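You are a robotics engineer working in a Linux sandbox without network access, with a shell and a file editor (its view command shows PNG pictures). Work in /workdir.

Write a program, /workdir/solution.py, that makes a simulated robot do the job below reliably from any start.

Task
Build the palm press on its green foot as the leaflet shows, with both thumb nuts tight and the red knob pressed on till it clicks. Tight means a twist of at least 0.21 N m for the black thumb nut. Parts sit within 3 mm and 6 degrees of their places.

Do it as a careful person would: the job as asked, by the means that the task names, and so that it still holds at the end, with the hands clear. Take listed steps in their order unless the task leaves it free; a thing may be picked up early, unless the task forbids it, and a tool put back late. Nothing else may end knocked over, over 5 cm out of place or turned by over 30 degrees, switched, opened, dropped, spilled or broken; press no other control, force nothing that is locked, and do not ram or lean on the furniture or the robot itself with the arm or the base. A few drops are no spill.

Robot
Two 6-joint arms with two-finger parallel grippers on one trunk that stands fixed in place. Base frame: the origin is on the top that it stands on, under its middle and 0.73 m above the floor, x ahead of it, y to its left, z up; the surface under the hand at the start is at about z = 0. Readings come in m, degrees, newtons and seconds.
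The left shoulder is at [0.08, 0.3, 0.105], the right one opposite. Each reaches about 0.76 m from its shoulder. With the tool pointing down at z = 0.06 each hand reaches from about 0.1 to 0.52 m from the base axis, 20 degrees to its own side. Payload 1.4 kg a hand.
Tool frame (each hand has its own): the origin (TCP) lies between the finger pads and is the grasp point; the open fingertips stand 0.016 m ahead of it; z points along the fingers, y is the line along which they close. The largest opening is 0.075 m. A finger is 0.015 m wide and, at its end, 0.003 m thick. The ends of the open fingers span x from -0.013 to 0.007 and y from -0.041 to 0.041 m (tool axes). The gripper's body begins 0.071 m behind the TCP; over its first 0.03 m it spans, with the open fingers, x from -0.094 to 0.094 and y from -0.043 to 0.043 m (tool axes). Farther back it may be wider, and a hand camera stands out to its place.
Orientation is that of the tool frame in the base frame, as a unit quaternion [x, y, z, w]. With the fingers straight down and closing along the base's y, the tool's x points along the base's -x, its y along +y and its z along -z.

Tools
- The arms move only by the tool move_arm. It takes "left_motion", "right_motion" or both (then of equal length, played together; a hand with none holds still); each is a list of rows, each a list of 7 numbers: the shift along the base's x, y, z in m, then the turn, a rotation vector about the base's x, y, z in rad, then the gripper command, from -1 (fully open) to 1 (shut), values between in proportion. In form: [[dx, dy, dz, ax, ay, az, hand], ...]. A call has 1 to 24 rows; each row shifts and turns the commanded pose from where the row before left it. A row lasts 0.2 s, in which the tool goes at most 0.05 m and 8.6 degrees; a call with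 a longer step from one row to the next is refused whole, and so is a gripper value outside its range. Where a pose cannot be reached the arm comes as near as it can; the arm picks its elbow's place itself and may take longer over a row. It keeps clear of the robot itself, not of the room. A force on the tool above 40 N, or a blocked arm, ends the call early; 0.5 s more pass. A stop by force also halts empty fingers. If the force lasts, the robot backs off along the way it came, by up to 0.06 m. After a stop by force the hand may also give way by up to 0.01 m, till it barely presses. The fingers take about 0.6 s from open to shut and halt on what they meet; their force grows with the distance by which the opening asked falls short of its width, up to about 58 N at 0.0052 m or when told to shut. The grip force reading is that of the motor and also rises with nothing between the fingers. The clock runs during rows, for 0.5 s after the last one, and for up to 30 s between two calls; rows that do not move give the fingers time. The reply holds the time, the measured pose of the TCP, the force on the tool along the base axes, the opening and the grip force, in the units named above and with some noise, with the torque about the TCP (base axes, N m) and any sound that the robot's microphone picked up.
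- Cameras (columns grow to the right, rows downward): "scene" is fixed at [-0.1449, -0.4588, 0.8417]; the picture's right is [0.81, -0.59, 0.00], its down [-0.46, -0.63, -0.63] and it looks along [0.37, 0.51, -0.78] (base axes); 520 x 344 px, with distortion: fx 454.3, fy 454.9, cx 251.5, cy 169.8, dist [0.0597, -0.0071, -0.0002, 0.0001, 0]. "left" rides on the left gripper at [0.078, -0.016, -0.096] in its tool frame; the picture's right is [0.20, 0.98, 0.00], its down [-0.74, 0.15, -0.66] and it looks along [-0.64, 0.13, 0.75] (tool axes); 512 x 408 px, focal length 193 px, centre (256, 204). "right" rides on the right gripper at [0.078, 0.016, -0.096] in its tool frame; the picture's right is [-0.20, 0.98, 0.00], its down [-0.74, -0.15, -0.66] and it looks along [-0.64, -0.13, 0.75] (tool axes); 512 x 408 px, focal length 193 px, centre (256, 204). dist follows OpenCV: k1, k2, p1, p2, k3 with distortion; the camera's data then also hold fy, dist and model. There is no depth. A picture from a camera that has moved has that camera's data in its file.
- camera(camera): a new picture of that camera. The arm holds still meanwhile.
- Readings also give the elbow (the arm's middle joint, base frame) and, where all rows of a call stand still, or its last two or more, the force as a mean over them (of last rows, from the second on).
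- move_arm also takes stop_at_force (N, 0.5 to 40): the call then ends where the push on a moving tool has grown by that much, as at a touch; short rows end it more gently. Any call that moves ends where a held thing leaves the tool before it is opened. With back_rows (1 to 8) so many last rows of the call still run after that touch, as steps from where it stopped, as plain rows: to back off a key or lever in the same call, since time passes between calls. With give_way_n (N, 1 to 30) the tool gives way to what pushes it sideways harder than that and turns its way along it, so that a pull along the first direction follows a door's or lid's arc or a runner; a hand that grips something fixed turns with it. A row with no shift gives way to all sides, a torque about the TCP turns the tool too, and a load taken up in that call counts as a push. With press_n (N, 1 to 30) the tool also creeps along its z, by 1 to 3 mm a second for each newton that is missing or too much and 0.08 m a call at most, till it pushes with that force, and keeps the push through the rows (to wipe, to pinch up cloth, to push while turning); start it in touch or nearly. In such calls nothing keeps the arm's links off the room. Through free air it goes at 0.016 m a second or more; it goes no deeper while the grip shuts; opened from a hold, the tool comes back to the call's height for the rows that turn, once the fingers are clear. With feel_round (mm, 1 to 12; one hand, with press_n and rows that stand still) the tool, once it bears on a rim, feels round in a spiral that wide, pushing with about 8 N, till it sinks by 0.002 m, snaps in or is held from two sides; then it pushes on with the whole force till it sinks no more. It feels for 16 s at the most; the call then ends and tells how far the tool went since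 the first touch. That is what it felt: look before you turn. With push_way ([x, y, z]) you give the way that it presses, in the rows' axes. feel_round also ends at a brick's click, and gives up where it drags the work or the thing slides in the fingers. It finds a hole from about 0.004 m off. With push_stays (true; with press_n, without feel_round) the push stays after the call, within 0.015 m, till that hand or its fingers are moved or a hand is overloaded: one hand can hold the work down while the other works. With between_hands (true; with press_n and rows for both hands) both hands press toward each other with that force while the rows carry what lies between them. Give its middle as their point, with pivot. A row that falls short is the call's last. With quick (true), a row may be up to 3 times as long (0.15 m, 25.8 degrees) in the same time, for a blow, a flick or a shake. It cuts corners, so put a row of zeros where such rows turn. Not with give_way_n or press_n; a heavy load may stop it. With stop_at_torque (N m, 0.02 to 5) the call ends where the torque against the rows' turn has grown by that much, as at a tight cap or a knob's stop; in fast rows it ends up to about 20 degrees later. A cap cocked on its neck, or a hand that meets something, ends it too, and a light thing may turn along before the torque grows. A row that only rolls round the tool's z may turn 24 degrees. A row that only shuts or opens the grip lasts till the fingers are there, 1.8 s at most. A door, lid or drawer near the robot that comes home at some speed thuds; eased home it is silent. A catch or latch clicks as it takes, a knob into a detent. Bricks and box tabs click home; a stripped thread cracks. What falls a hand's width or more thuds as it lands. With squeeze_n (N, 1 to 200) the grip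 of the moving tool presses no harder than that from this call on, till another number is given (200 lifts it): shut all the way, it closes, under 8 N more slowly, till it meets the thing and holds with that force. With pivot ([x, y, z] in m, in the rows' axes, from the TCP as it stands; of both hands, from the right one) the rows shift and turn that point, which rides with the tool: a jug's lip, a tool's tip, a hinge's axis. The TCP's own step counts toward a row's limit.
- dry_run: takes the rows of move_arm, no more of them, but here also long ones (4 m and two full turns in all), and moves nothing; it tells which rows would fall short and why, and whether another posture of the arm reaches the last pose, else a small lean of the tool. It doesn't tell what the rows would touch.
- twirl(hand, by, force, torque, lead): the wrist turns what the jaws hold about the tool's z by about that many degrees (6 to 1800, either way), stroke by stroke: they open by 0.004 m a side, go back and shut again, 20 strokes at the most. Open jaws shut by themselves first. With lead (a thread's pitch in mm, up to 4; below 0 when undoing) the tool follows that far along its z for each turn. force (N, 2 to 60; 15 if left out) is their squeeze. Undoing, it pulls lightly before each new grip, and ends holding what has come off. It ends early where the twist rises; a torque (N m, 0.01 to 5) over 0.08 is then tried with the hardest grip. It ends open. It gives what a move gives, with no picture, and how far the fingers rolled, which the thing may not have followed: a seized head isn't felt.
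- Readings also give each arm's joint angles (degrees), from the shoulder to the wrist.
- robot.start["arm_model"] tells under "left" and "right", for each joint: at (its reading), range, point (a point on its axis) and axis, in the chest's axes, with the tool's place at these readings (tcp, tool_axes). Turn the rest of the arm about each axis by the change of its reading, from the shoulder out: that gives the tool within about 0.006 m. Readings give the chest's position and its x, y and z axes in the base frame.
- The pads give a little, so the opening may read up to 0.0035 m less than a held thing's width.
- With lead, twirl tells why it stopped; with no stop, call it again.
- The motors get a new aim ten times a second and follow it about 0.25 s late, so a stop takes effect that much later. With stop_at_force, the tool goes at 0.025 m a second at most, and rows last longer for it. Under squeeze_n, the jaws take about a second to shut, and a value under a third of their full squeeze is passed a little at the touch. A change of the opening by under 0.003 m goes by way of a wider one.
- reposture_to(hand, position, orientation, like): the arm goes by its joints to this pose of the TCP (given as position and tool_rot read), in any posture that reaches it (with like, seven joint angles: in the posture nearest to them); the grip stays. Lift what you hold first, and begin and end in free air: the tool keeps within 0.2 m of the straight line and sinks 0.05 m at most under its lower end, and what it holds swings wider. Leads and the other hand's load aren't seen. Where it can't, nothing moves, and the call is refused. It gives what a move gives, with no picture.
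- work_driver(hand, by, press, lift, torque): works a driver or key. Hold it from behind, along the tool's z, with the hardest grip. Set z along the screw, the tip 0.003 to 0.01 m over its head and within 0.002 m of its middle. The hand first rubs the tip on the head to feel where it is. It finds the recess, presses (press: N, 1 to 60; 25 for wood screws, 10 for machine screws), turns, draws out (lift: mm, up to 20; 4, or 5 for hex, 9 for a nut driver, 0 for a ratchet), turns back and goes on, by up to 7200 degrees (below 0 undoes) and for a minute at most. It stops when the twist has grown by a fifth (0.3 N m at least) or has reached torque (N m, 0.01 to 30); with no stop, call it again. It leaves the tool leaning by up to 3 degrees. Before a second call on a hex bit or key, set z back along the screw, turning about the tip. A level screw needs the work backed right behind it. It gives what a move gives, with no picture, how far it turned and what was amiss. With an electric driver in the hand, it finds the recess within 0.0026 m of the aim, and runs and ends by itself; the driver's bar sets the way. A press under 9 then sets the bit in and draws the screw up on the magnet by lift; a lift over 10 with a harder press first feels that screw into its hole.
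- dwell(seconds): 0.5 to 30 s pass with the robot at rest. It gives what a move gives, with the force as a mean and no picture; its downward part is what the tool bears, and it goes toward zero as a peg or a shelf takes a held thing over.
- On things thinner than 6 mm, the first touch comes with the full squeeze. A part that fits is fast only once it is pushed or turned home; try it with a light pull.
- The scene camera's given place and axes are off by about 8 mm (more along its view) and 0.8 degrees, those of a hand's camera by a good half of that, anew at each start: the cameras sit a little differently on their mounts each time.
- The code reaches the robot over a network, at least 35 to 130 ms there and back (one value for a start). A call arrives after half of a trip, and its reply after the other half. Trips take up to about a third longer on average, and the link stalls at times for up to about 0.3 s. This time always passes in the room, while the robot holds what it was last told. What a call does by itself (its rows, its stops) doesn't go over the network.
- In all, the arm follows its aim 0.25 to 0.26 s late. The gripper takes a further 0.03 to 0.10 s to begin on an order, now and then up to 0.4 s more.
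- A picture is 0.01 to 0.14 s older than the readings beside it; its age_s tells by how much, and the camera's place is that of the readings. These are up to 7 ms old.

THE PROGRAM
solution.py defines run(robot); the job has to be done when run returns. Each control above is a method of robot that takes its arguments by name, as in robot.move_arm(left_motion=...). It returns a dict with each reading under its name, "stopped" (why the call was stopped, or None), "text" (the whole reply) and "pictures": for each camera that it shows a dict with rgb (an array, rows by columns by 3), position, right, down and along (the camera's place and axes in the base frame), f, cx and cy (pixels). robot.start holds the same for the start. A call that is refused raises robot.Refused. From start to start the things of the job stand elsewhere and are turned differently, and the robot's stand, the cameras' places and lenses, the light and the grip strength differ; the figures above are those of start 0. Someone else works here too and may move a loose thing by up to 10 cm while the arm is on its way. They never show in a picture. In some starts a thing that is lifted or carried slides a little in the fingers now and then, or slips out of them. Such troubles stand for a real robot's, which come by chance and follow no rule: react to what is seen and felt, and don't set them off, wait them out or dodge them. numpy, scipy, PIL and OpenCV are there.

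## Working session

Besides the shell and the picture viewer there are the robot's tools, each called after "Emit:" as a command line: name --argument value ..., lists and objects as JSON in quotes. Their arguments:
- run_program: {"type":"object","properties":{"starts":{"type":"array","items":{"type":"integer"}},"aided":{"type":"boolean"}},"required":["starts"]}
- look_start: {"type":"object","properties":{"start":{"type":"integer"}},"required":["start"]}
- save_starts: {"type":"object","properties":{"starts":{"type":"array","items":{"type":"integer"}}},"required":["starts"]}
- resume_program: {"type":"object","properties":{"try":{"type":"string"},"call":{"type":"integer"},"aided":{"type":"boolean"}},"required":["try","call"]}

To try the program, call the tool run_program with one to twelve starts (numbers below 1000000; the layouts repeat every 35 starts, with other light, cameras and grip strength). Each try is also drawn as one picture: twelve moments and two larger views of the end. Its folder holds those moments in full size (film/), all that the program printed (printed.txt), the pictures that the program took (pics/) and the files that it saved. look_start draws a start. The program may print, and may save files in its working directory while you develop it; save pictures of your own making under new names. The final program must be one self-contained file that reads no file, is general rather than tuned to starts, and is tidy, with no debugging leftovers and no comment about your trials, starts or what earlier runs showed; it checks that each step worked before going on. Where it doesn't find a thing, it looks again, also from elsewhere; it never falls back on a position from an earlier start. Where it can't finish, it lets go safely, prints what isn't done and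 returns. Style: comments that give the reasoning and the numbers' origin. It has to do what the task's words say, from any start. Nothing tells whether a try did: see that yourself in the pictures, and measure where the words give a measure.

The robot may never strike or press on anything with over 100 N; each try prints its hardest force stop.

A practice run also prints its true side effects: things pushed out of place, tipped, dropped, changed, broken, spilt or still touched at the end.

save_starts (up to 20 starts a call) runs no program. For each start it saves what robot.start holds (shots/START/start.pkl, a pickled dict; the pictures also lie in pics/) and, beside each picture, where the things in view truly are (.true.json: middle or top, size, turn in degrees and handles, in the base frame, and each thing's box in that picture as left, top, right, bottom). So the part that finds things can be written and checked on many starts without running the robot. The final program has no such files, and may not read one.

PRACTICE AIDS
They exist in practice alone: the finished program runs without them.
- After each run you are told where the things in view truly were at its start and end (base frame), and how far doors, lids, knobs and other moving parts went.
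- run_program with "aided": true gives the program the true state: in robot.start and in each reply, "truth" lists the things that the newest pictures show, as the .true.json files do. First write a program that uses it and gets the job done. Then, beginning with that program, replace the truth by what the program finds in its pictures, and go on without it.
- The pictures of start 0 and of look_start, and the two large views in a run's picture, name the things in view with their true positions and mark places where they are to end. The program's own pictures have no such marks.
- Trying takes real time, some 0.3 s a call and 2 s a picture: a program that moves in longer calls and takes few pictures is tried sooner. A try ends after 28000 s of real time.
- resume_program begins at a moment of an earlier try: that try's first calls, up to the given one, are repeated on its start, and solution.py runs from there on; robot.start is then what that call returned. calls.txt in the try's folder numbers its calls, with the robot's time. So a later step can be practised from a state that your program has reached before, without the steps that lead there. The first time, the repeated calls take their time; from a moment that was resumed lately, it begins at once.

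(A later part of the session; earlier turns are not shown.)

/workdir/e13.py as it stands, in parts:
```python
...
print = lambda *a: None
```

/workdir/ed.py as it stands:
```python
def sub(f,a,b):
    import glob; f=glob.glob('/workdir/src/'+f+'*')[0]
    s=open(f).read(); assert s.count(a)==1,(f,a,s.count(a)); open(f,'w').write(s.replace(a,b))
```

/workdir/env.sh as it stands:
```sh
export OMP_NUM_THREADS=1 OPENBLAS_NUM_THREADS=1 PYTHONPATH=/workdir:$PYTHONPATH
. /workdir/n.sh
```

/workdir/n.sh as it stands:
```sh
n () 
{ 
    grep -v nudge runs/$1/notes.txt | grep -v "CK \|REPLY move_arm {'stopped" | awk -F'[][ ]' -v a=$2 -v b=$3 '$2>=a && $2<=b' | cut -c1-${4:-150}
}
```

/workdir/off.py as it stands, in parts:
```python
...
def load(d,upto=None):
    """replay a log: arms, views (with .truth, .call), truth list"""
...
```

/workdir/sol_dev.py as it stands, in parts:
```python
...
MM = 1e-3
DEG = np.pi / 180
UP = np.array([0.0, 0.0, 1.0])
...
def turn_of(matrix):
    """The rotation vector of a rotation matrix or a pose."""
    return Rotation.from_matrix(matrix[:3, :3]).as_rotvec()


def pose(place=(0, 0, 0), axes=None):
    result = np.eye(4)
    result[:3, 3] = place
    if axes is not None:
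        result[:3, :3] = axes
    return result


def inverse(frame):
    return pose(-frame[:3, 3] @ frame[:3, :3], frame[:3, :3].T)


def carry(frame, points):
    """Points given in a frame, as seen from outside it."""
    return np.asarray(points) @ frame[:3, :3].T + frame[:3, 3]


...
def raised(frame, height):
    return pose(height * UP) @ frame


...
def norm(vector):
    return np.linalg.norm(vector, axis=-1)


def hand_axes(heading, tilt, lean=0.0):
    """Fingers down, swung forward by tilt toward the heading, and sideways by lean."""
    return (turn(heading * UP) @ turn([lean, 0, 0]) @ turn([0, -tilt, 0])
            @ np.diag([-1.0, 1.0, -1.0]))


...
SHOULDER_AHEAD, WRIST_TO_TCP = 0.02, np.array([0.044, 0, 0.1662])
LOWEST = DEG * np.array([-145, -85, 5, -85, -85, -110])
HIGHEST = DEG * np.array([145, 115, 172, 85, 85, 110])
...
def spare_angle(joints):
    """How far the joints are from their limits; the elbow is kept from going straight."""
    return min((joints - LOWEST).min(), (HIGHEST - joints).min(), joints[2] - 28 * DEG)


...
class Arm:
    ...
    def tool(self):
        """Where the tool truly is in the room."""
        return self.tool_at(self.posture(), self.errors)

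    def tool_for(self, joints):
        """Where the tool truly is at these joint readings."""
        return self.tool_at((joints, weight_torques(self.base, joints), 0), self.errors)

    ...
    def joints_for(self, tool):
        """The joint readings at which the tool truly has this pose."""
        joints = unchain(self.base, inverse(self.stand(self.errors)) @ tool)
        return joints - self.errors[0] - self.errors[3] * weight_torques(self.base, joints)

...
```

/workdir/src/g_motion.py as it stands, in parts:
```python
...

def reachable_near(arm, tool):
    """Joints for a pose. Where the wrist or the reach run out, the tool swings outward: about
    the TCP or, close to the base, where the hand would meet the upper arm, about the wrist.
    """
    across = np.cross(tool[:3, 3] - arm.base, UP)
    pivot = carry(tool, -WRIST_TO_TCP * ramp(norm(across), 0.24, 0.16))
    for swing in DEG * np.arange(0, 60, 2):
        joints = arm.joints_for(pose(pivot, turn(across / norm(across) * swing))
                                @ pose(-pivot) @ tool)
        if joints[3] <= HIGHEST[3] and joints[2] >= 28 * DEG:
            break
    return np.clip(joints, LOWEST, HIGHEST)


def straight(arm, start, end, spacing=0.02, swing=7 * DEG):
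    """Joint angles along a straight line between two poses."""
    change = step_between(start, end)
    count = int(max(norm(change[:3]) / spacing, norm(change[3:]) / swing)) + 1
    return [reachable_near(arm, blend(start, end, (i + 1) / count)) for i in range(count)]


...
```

```bash
cd /workdir && . ./env.sh && cat > /tmp/p6.py <<'EOF'
from ed import sub
sub('g_','''    across = np.cross(tool[:3, 3] - arm.base, UP)
    pivot''','''    across = np.cross(carry(tool, -WRIST_TO_TCP) - arm.base, UP)
    pivot''')
sub('c_','''        aims = np.clip(aims, LOWEST - 2 * DEG, HIGHEST + 2 * DEG)
''','')
sub('c_','''        for corner in corners:
''','''        for corner in np.clip(corners, LOWEST - 2 * DEG, HIGHEST + 2 * DEG):
''')
sub('h_','''        low, high = arm.joints_for(tool), arm.joints_for(raised(tool, rise))
''','''        past_top = (part.hull @ frame[2, :3]).max() + frame[2, 3] + 0.02 - tool[2, 3]
        low, high = arm.joints_for(tool), arm.joints_for(raised(tool, max(rise, past_top)))
''')
EOF
cp src/g_motion.py /tmp/g_old.py; python3 /tmp/p6.py; python3 build.py x
cat > t59.py <<'EOF'
from off import *
src=open('/tmp/g_old.py').read(); ns=dict(vars(sol_dev)); exec(src[src.index('def reachable_near'):src.index('def straight')],ns); old=ns['reachable_near']
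arms,b=pickle.load(open('tmp/B3.pkl','rb')); a=arms[0]; rng=np.random.default_rng(1); R={0:[],1:[]}
while len(R[0])<1200:
    r=rng.uniform(.1,.55); be=rng.uniform(-1.5,1); T=pose(a.base*(1,1,0)+(r*np.cos(be),r*np.sin(be),rng.uniform(.01,.16)),hand_axes(rng.uniform(0,7),rng.uniform(-40,60)*DEG))
    j=a.joints_for(T)
    if spare_angle(j)<0 or spare_angle(a.joints_for(raised(T,.03)))<0: continue
    U=raised(T,rng.uniform(.04,.12))
    if spare_angle(a.joints_for(U))>0: continue
    for k,f in enumerate((old,reachable_near)):
        V=a.tool_for(f(a,U)); R[k].append([norm((V-U)[:2,3])/MM,(U-V)[2,3]/MM,norm(turn_of(V@inverse(U)))/DEG])
for k in R: print(np.percentile(R[k],[50,90,99,100],axis=0).T.round())
EOF
python3 t59.py 2>&1 | tail
```

```text
[[ 0. 29. 54. 86.]
 [-0.  2. 15. 30.]
 [ 6. 16. 24. 78.]]
[[ 0. 22. 47. 57.]
 [-0.  1. 11. 23.]
 [ 6. 16. 22. 36.]]
```

```bash
cd /workdir && ls && wc -l src/* && cat env.sh && cat build.py && cat ed.py
```

```text
build.py
c1.py
c2.py
c3.py
c4.py
c5.py
c6.py
cov.py
cov2.py
dev.py
e1.py
e10.py
e11.py
e12.py
e13.py
e2.py
e3.py
e4.py
e5.py
e6.py
e7.py
e8.py
e9.py
ed.py
env.sh
f1.py
fr.py
fr2.py
kin.py
lay.py
lay2.py
lay3.py
lib0.py
mont.py
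n.sh
off.py
p1.py
pics
runs
shots
sol_dev.py
solution.py
src
src_v1
src_v2
src_v3
src_v4
src_v5
src_v6
start0
t1.py
t10.py
t11.py
t12.py
t13.py
t14.py
t15.py
t16.py
t17.py
t18.py
t19.py
t2.py
t20.py
t21.py
t22.py
t23.py
t24.py
t25.py
t26.py
t27.py
t28.py
t29.py
t3.py
t30.py
t31.py
t32.py
t33.py
t34.py
t35.py
t36.py
t37.py
t38.py
t39.py
t4.py
t40.py
t41.py
t42.py
t43.py
t5.py
t50.py
t51.py
t52.py
t53.py
t54.py
t55.py
t56.py
t57.py
t58.py
t59.py
t6.py
t6b.py
t7.py
t8.py
t9.py
tmp
tx.py
   101 src/a_geometry.py
   288 src/b_shapes.py
   220 src/c_arm.py
   339 src/d_vision.py
   188 src/e_calibration.py
   192 src/f_search.py
   233 src/g_motion.py
   227 src/h_grasp.py
   488 src/i_job.py
  2276 total
export OMP_NUM_THREADS=1 OPENBLAS_NUM_THREADS=1 PYTHONPATH=/workdir:$PYTHONPATH
. /workdir/n.sh
import sys,glob
mode=sys.argv[1]
s=''.join(open(f).read() for f in sorted(glob.glob('/workdir/src/*.py')))
if mode=='final':
    open('/workdir/solution.py','w').write('\n'.join(l for l in s.split('\n') if '#DBG' not in l).rstrip()+'\n')
else:
    s+=''.join(open(f).read() for f in sys.argv[2:])+open('/workdir/dev.py').read()
    open('/workdir/sol_dev.py','w').write(s)
    if mode=='dev': open('/workdir/solution.py','w').write(s)
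def sub(f,a,b):
    import glob; f=glob.glob('/workdir/src/'+f+'*')[0]
    s=open(f).read(); assert s.count(a)==1,(f,a,s.count(a)); open(f,'w').write(s.replace(a,b))
```

```bash
cd /workdir && cat src/i_job*
```

```text
# ---------------------------------------------------------------- the job

# Joint angles of the left arm; the right one mirrors them. The lookouts together show the
# whole bench from above, with the arm high up and well inside the bench's edges.
RAISED = DEG * np.array([0, -15, 97, 80, 0, 0])
PARKED = DEG * np.array([3, -38, 100, 45, 0, 0])
LOOKOUTS = DEG * np.array([
    (-15, -15, 97, 80, 0, 0), (-40, -15, 97, 84, 0, -60), (3, 0, 82, 84, 0, -40),
    (-10, -15, 97, 84, 20, -75), (-10, -25, 105, 84, 20, -110), (-38, -22, 103, 84, -20, 40),
    (-30, 0, 82, 84, 0, 75), (-15, -25, 105, 84, -20, 110), (10, -15, 97, 84, -20, 110),
    (10, -15, 97, 84, -20, 40)])
# How freely a fit may move a part whose place is known but for the calibration's last errors.
KNOWN = [0.8 * MM, 0.8 * MM, 0.5 * MM, 0.1 * DEG, 0.1 * DEG, 0.2 * DEG]

# The leaflet's steps: the part, and how far along the foot its seat lies.
STEPS = [("die", 0), ("sleeve", -0.05), ("sleeve", 0.05), ("bridge", 0), ("nut", -0.05),
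         ("nut", 0.05), ("spring", 0), ("ram", 0), ("knob", 0)]
RECEIVERS = {"nut": "bridge", "spring": "bridge", "ram": "bridge", "knob": "ram"}  # else the foot
THREAD_PITCH, NUT_DOWN = 1.25 * MM, 109 * MM  # M8; the height of the bridge's top
# Joint friction alone reads as a twist of up to 0.12 N m. A squeeze of 15 N slips at about
# 0.23 N m, so it runs a nut down without harm. Tight is the task's 0.21, that friction and a margin.
SEATED_TWIST, TIGHT_TWIST, RUNNING_SQUEEZE, FULL_SQUEEZE = 0.17, 0.4, 15, 200


def above(part, tool, gap):
    """The tool's pose, raised till the fingertips are by a gap higher than the part."""
    return raised(tool, part.top + gap + 16 * MM - tool[2, 3])


def settled(part, frame):
    """The pose that a part tips into when it is let go on the bench."""
    tilt = np.arccos(np.clip(frame[2, 2], -1, 1))
    change = min((DEG * rest - tilt for rest in LOOKS[part.kind][1]), key=abs)
    axis = np.cross(UP, frame[:3, 2])
    return part.resting(carry(frame, part.height / 2 * UP) * (1, 1, 0),
                        turn(change * axis / (norm(axis) + 1e-9)) @ frame[:3, :3])


def lose(part, why, *hints):
    """Mark a part as missing; returns the failure that tells of it."""
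    part.hints, part.fitted = [part.frame, *hints], False
    part.frame = part.step_done = None
    return Failed(f"the {part.kind} {why}")


class Job:
    """The two arms at work on the bench, one at a time while the other is parked."""

    def __init__(self, robot):
        self.arms = [Arm(robot, name) for name in ("left", "right")]
        self.bench = None
        self.searched = {}  # the views of each spot, since a part went missing

    def park(self):
        parked = self.arm.mirrored(PARKED)
        if abs(self.arm.aim - parked).max() > 5 * DEG:
            travel(self.bench, self.arm, self.arm.tool_for(parked))

    def use(self, arm):
        if arm is not self.arm:
            self.park()
            self.arm = arm

    # ------------------------------------------------------------ looking

    def look_out(self, lookouts):
        views = []
        for arm in self.arms:
            for joints in arm.mirrored(lookouts):
                drive(arm, [joints], rest=2)
                views.append(arm.look())
            drive(arm, [arm.mirrored(PARKED)])
            measure_bench_colour(arm, views[-len(lookouts):])
        return views

    def look_at_foot(self, foot, earlier):
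        """Views of the foot in new postures, high up and short of the leaflet behind it."""
        def surely_clear(arm, joints):
            tool = arm.tool_for(joints)
            front = carry(tool, hand_surface(WIDEST))[:, 0].max()
            return (front < max(foot.place[0] + 0.06, 0.44) and tool[0, 3] > 0.14
                    and arm.side * tool[1, 3] > -0.14)

        views = []
        for arm in self.arms:
            used = [view.posture[0] for view in earlier if view.arm is arm]
            for joints in viewpoints(arm, foot.place + 0.03 * UP, 7, surely_clear, used):
                path = route(arm, [arm.goal, arm.tool_for(joints)], 0.17)
                if arm.can_follow(path):
                    drive(arm, path, rest=2, learn=True)
                    views.append(arm.look())
            drive(arm, route(arm, [arm.goal, arm.tool_for(arm.mirrored(PARKED))], 0.17))
        return views

    def survey(self):
        """Look over the bench, calibrate the arms on the foot, and find the parts."""
        for arm in self.arms:
            arm.send(arm.rows_through([arm.joints + DEG * np.array([0, -10, 0, 3, 0, 0]), RAISED]))
            arm.restate_aim(arm.mirrored(LOOKOUTS[0]))
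        views = self.look_out(LOOKOUTS)
        foot = spot_foot(views)
        if foot is None:
            views += self.look_out(LOOKOUTS * (1, 1, 1, 0.9, 0, -1))
            foot = spot_foot(views)
        if foot is None:
            raise Hopeless("the green foot is nowhere in sight")
        close = []
        for _ in range(3):
            close += self.look_at_foot(foot, close)
            agreeing = calibrate(self.arms, views + close, foot)
            note('calibrated', agreeing, foot.frame[:2])  #DBG
            if min(agreeing) >= 7:  # six numbers from each view, for 30 unknowns
                break
        else:
            raise Hopeless("the views of the foot do not agree with one another")
        self.bench = Bench(views + close, foot)
        self.bench.find_missing(views + close, fallen=False)

    def search(self):
        """Look for the missing parts from nearby: first where they may be, then all over."""
        bench = self.bench
        all_over = [(x, bench.foot.place[1] + y, 0) for x in (0, 0.14, 0.29, 0.44)
                    for y in (-0.45, -0.26, -0.07, 0.12, 0.3)]
        while bench.missing():
            part = bench.missing()[0]
            hints = [frame[:3, 3] for frame in part.hints or [bench.foot.frame]]
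            spots = [spot for spot in [*map(tuple, hints), *all_over] if spot not in self.searched]
            if not spots:
                raise Hopeless(f"the {part.kind} is nowhere to be seen")
            spot = spots[norm(spots - hints[0]).argmin()]
            self.searched[spot] = []  # a mishap on the way there is not to be repeated
            self.searched[spot] = self.look_at(spot + 0.02 * UP)
            bench.find_missing(list(itertools.chain(*self.searched.values())), fallen=True)
        self.searched.clear()

    def look_at(self, spot):
        """Some views of a spot, by the handier arm if that has a safe way to them."""
        def allowed(arm, joints):
            tool = arm.tool_for(joints)
            eye = (tool @ arm.given_mount)[:3, 3]
            past = spot + 0.03 * (eye - spot) / norm(eye - spot)
            return (tool[0, 3] > 0.08  # farther back, mast and turret would shut the hand in
                    and not any(thing.hides(past[None], eye)[0] for thing in self.bench.things())
                    and clearance(self.bench, arm, joints) > 0.025)

        views = []
        for arm in sorted(self.arms, key=lambda arm: abs(norm(spot - arm.base) - 0.33)):
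            for joints in viewpoints(arm, spot, 3, allowed, lowest=max(0.14, spot[2] + 0.07)):
                self.use(arm)
                set_opening(arm, WIDEST, 1)
                way = find_way(self.bench, arm, arm.tool_for(joints))
                if way:
                    drive(arm, way, rest=2)
                    views.append(arm.look())
            if len(views) > 1:
                break
        return views

    def check_resting(self, part):
        """Measure a part that should be resting before the hand; returns how far off it is."""
        view = self.arm.look()
        find = locate_tumbled if part.tumbled else locate_resting
        frame, met = find(part, [view], 10 * MM, self.bench.things(part))
        note('measure', part.kind, ((frame - part.frame)[:3, 3] / MM).round(1), met, debug_view(view, Thing(part.kind, frame)))  #DBG
        if met < part.least_met:
            raise lose(part, "is not where it was expected")
        expected, part.frame = Thing(part.kind, part.frame), frame
        if expected.frame[:3, 2] @ frame[:3, 2] < 0:
            raise Failed(f"the {part.kind} lies the other way up")
        return norm(part.middle - expected.middle)

    def check_held(self):
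        """Measure the part in the fingers; returns the view."""
        arm, part = self.arm, self.arm.held
        part.frame, view = arm.tool @ arm.in_hand, arm.look()
        frame, met = locate_held(part, view, arm.tool, self.bench.things(part))
        note('held', part.kind, (step_between(part.frame, frame) / ([MM] * 3 + [DEG] * 3)).round(1), met, debug_view(view, Thing(part.kind, frame)))  #DBG
        # The fingers' width vouches for the part, so fewer of its edges need to be met.
        if not arm.grips(arm.grasp.hold.width) or met < 0.7 * part.least_met:
            raise Failed(f"the {part.kind} is not seen in the fingers")
        part.frame, arm.in_hand = frame, inverse(arm.tool) @ frame
        if norm(turn_of(arm.in_hand @ inverse(arm.grasp.hold.in_hand))) > 9 * DEG:
            raise Failed(f"the {part.kind} has swung in the fingers")
        return view

    # ------------------------------------------------------------ handling

    def pick(self, grasp):
        arm, part, (planned, width) = self.arm, grasp.part, grasp.hold
        part.frame = grasp.lift
        tool = part.frame @ inverse(planned)
        arm.barred.append(arm.joints_for(tool))
        set_opening(arm, width + SPARE, 1, squeeze_n=FULL_SQUEEZE)
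        travel(self.bench, arm, above(part, tool, 0.02), rest=2, learn=True)
        if self.check_resting(part) > 6 * MM:
            raise Failed(f"the {part.kind} has moved")
        tool = part.frame @ inverse(planned)
        glide(arm, above(part, tool, 6 * MM), 0.04, rest=2, learn=True)
        glide(arm, tool, rest=2, learn=True)
        home_in(arm, PAD, carry(tool, PAD), 0.7 * MM)
        # The fingers will centre and square the part along their y; the other errors stay.
        off = step_between(pose(PAD), inverse(arm.tool) @ tool @ pose(PAD)) * (1, 0, 1, 0, 1, 0)
        arm.in_hand = pose(PAD) @ step(off) @ pose(-PAD) @ planned
        set_opening(arm, 0, 4)
        note('gripped', part.kind, arm.opening / MM, arm.reply[arm.name + '_finger_force'])  #DBG
        if not arm.grips(width):
            raise lose(part, "was missed by the fingers")
        arm.grasp = grasp._replace(lift=part.frame)
        aside = way_out(self.bench, arm)
        if aside.any():
            note('way out', aside / MM)  #DBG
            glide(arm, raised(arm.goal, 7 * MM), 0.02, rest=1)
            glide(arm, pose(aside) @ arm.goal, rest=1)
            arm.grasp = grasp._replace(lift=pose(aside) @ part.frame)
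        glide(arm, raised(arm.goal, 0.03), 0.06, rest=1)
        self.check_held()
        if norm(carry(arm.in_hand @ inverse(planned), PAD) - PAD) > 8 * MM:
            raise Failed(f"the {part.kind} has slid in the fingers")
        arm.barred.pop()

    def carry_to(self, frame):
        travel(self.bench, self.arm, frame @ inverse(self.arm.in_hand), rest=1)

    def let_go(self, frame):
        """Open and draw back; returns how far the part is then seen from this pose."""
        arm, part = self.arm, self.arm.held
        opening, arm.grasp, part.frame = arm.grasp.hold.width + RELEASE, None, frame
        drive(arm, [arm.joints])  # a strained arm would jump as the fingers open
        set_opening(arm, opening)
        glide(arm, above(part, arm.goal, 0.02), rest=1)
        return self.check_resting(part)

    def set_down(self, frame):
        arm = self.arm
        self.carry_to(raised(frame, 15 * MM))
        with contextlib.suppress(Failed):  # however it lies in the fingers, it has to go down
            self.check_held()
        glide(arm, raised(frame, 4 * MM) @ inverse(arm.in_hand), 0.02, rest=2, learn=True)
        glide(arm, raised(frame, -MM) @ inverse(arm.in_hand), 0.01, rest=1)
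        self.let_go(settled(arm.held, frame))

    def short_of(self, seat):
        """How far the held part is still above its seat."""
        return (self.arm.tool @ self.arm.in_hand - seat)[2, 3]

    def start_in(self, seat):
        """Bring the held part to its seat and start it there; returns the seat as it is seen.

        The part is dipped 6 mm by the shoulder alone. If it stays up on the rim, which the soft
        arm feels as a few newtons, it is lifted and dipped again a little to the side.
        """
        arm, part, bench = self.arm, self.arm.held, self.bench
        sizes = HANDLING[part.kind]
        depth, rise = sizes.entry - sizes.home, sizes.approach - sizes.home
        started = (5 if part.kind == "knob" else 3) * MM  # under the knob the spring gives too
        receiver = next(thing for thing in bench.things()
                        if thing.kind == RECEIVERS.get(part.kind, "foot"))
        self.carry_to(raised(seat, rise + 10 * MM))
        self.check_held()
        for attempt in range(9):
            if attempt % 3 == 0:
                glide(arm, raised(seat, rise) @ inverse(arm.in_hand), 0.02, rest=2,
                      learn=attempt == 0)
                if attempt == 0: checkpoint(self, 'hover', part.kind, seat)  #DBG
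                sighted = Thing(receiver.kind, receiver.frame)
                refine(sighted, [self.check_held()], KNOWN, bench.things(receiver),
                       pose(sighted.middle))
                note('receiver', (sighted.frame - receiver.frame)[:3, 3] / MM)  #DBG
                seen = sighted.frame @ inverse(receiver.frame) @ seat
            tip = arm.in_hand[:3, 3]
            if attempt % 3 == 0 and part.kind == "ram":  # it has to pass through the spring first
                home_in(arm, tip, seen[:3, 3] + rise * UP, MM)
            sink = point_slopes(arm, arm.joints, tip)[:, 1]
            aside = turn(2.4 * attempt * UP)[0] * 0.5 * MM * np.sqrt(attempt)  # a sunflower spiral
            if part.kind in ("die", "knob"):  # the camera puts their rounded rims a little too far
                aside -= 0.6 * MM * arm.tool[:3, 0]
            hover = pose(depth * UP + aside + 4 * MM * sink / sink[2]) @ seen
            glide(arm, hover @ inverse(arm.in_hand), 0.03, rest=2, learn=attempt == 0)
            home_in(arm, tip, hover[:3, 3], 0.4 * MM)
            note('hover', (arm.tool @ arm.in_hand - seen)[:3, 3] / MM, turn_of(arm.tool @ arm.in_hand @ inverse(seen)) / DEG)  #DBG
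            drive(arm, [arm.joints - np.eye(6)[1] * down * MM / sink[2] for down in range(2, 11, 2)],
                  rest=1)
            note('tap', part.kind, attempt, (depth - self.short_of(seen)) / MM, arm.reply[arm.name + '_wrist_force'])  #DBG
            if self.short_of(seen) < depth - started:
                return seen
        raise Failed(f"the {part.kind} does not go in")

    def press_on(self, seat):
        """Press the knob ever harder till it clicks, which takes about 5 N."""
        arm = self.arm
        for force in range(3, 19, 3):
            below = raised(seat, self.short_of(seat) - 2 * MM)
            drive(arm, [arm.joints_for(below @ inverse(arm.in_hand))], rest=1, push=force)
            note('press', force, self.short_of(seat) / MM, arm.reply[arm.name + '_wrist_force'], arm.heard)  #DBG
            if "snap" in arm.heard or "click" in arm.heard:
                glide(arm, raised(seat, -MM) @ inverse(arm.in_hand), 0.04, rest=1)
                return
        raise Failed("the knob has not clicked")

    def slide_home(self, seat):
        """Lower a started part; if it binds, push a little. A spring would then leap off."""
        arm, part = self.arm, self.arm.held
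        for push in [0] if part.wire else [0, 4, 8]:
            glide(arm, raised(seat, -MM) @ inverse(arm.in_hand), 0.04, rest=1, push=push)
            note('home', part.kind, push, self.short_of(seat) / MM, arm.reply[arm.name + '_wrist_force'])  #DBG
            if self.short_of(seat) < 2.5 * MM:
                return
        self.check_held()
        if self.short_of(seat) > 4 * MM:
            raise Failed(f"the {part.kind} sticks above its seat")

    def put_in(self, seat):
        arm, part = self.arm, self.arm.held
        arm.barred.append(arm.joints_for(seat @ inverse(arm.in_hand)))
        arm.heard = ""
        finish = self.press_on if part.kind == "knob" else self.slide_home
        finish(self.start_in(seat))
        if self.let_go(seat) > 4.5 * MM:
            part.frame = seat
            raise lose(part, "does not seem to sit right")

    def screw(self, nut):
        """Run a nut down in long strokes with a light grip. Before it can seat, which would
        twist it out of that grip, go on with the hardest one in small steps till it is tight.
        """
        width, begun_at = HANDLING["nut"].width, nut.place[2]
        arm, stroke = choose_stroke(self.bench, self.arms, nut, begun_at - NUT_DOWN)
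        if len(stroke) < 5:
            raise Hopeless("there is no room to turn the nut")
        note('stroke', arm.name, len(stroke), np.arccos(-stroke[0][2, 2]) / DEG)  #DBG

        def path(tools, lower=0.0):
            return [arm.joints_for(raised(tool, nut.place[2] - begun_at - lower)) for tool in tools]

        self.use(arm)
        set_opening(arm, width + SPARE, 1)
        travel(self.bench, arm, above(nut, stroke[0], 0.01))
        glide(arm, stroke[0], 0.04, rest=2, learn=True)
        turns, twist, per_row = 0, 0, STROKE_STEP / (2 * np.pi)
        while twist < TIGHT_TWIST and turns < 9:
            turns_left = (nut.place[2] - NUT_DOWN) / THREAD_PITCH
            running = twist < SEATED_TWIST and turns_left > 0.25 + len(stroke) * per_row
            set_opening(arm, 0, 1 if running else 4,
                        squeeze_n=RUNNING_SQUEEZE if running else FULL_SQUEEZE)
            if not arm.grips(width):
                raise lose(nut, "was missed by the fingers")
            twists = []  #DBG
            done = 1
            while done < len(stroke) and twist < (SEATED_TWIST if running else TIGHT_TWIST):
                rows = len(stroke) // 2 if running else 2 if twist < SEATED_TWIST else 1
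                tools, done = stroke[done:done + rows], done + rows
                # For its first turn the nut is pressed down a little, so that the thread takes.
                drive(arm, path(tools, 1.5 * MM * (turns < 1)), rest=int(not running))
                turns += len(tools) * per_row
                nut.frame[2, 3] = max(begun_at - turns * THREAD_PITCH, NUT_DOWN)
                twist = arm.reply[arm.name + "_torque"][2]
                twists.append(twist)  #DBG
            note('turned', turns, twists, arm.opening / MM, arm.reply[arm.name + '_finger_force'], (arm.tool - arm.goal)[:3, 3] / MM)  #DBG
            drive(arm, [arm.joints])
            set_opening(arm, width + SPARE, 1 if running else 2)
            if twist < TIGHT_TWIST:
                drive(arm, path(stroke[:done][::-1]))
        glide(arm, above(nut, arm.goal, 0.02))
        arm.restate_aim(arm.target)  # so many rows add up to an error of about half a degree
        if twist < TIGHT_TWIST or nut.place[2] > NUT_DOWN + THREAD_PITCH:
            raise Failed("the nut has not come down tight on the bridge")

    # ------------------------------------------------------------ the steps

    def plan(self, kind, seat):
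        """The next grasp, and whether it leads right onto the seat. Before the press has grown,
        parts that it would shut in are moved away.
        """
        bench = self.bench
        for part in bench.loose():
            if (part.kind in RECEIVERS and kind not in RECEIVERS
                    and norm(part.place - bench.foot.place) < 0.15
                    and press_would_hide(bench, self.arms, part)):
                grasp = grasp_for_stopover(bench, self.arms, part)
                if grasp.merit:
                    return grasp, False
        parts = [part for part in bench.loose() if part.kind == kind]
        return next_grasp(bench, self.arms, parts, seat)

    def bring(self, kind, seat):
        """Make one move toward getting a part of this kind onto its seat."""
        while True:
            grasp, direct = self.plan(kind, seat)
            note('grasp', grasp.part.kind, grasp.merit, grasp.arm.name, carry(inverse(grasp.hold.in_hand), PAD) / MM, np.arctan2(grasp.hold.in_hand[0, 2], -grasp.hold.in_hand[2, 2]) / DEG, direct or grasp.put[:3, 3])  #DBG
            self.use(grasp.arm)
            if all(guard_allows(grasp.arm, frame @ inverse(grasp.hold.in_hand))
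                   for frame in (grasp.lift, grasp.put)):
                break
        self.pick(grasp)
        (self.put_in if direct else self.set_down)(grasp.put)

    def advance(self, kind, along):
        """Take one of the leaflet's steps a move further, or finish it."""
        seat = self.bench.foot.frame @ pose([along, 0, HANDLING[kind].home])
        for part in self.bench.parts:
            off = part.place - seat[:3, 3]  # a nut may be partly run down already
            if part.kind == kind and part.upright and norm(off[:2]) < 5 * MM and (
                    -9 * MM < off[2] < 3.5 * MM):
                part.frame, part.fitted = raised(seat, off[2] * (off[2] < -MM)), True
                if kind == "nut":
                    checkpoint(self, 'screw', along)  #DBG
                    self.screw(part)
                part.step_done = kind, along
                for arm in self.arms:
                    arm.barred.clear()
                checkpoint(self, 'done', kind, along)  #DBG
                return
        self.bring(kind, seat)

    def recover(self):
        """After a mishap: free the hand, and put what it still holds back on the bench."""
        arm, grasp = self.arm, self.arm.grasp
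        arm.trims *= 0  # they may have been learnt against an obstacle
        if grasp:
            set_opening(arm, 0)  # gives empty fingers the time to shut
            if not arm.grips(grasp.hold.width):
                grasp.part.frame, arm.grasp = settled(grasp.part, arm.tool @ arm.in_hand), None
                print(lose(grasp.part, "has slipped out of the fingers", grasp.put))
        spring = next(part for part in self.bench.parts if part.kind == "spring")
        if (grasp and spring.fitted and ("ram", 0) in self.steps_left()
                and norm(arm.tool[:2, 3] - spring.place[:2]) < 0.1):
            print(lose(spring, "stands loose and may have been knocked"))
        if not arm.held and arm.grip == 1:
            set_opening(arm, arm.opening + RELEASE)
        if arm.tool[2, 3] < 0.25:
            glide(arm, raised(arm.tool, 0.02 if arm.held else 0.04))
        arm.restate_aim(arm.target)
        checkpoint(self, 'trouble')  #DBG
        if arm.held:  # a part that had fallen may have leant on something, so it goes elsewhere
            spots = self.bench.stopovers(arm.held, [arm], [0]) if arm.held.tumbled else []
            merit, spot = best_pose(self.bench, arm, arm.held, spots, grasp.hold, 0.03, RELEASE, 0.1)
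            self.set_down(spot if merit else grasp.lift)

    def steps_left(self):
        done = [part.step_done for part in self.bench.parts] if self.bench else []
        return [each for each in STEPS if each not in done]

    def build(self):
        """Always work on the first step that is not done, recovering from each mishap."""
        troubled, tries = False, collections.Counter()
        checkpoint(self, 'surveyed')  #DBG
        while self.steps_left():
            first = self.steps_left()[0]
            tries[first] += 1
            if tries[first] > 20:
                raise Hopeless("too many tries have failed")
            try:
                if troubled:
                    self.recover()
                    troubled = False
                self.search()
                self.advance(*self.steps_left()[0])
            except (Failed, self.arm.robot.Refused) as mishap:
                troubled = True
                print(mishap)
                note('TROUBLE', mishap)  #DBG

    def leave(self):
        """End with the hands empty and clear of the work."""
        for attempt in range(3):
            with contextlib.suppress(Failed, self.arm.robot.Refused):
                if attempt or self.arm.grip == 1:
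                    self.recover()
                self.park()
                return
        print(f"The {self.arm.name} arm could not be parked.")


def run(robot):
    job = Job(robot)
    try:
        job.survey()
        job.build()
        print("The press is built, both nuts are tight and the knob has clicked.")
    except (Hopeless, Failed, robot.Refused) as why:
        print(f"Stopped, as {why}. Not fitted: {', '.join(kind for kind, _ in job.steps_left())}.")
    if job.bench:
        job.leave()
    if not job.steps_left():
        for _ in range(3):  # the spring may go on quivering for a minute after it is let go
            robot.dwell(seconds=30)
```

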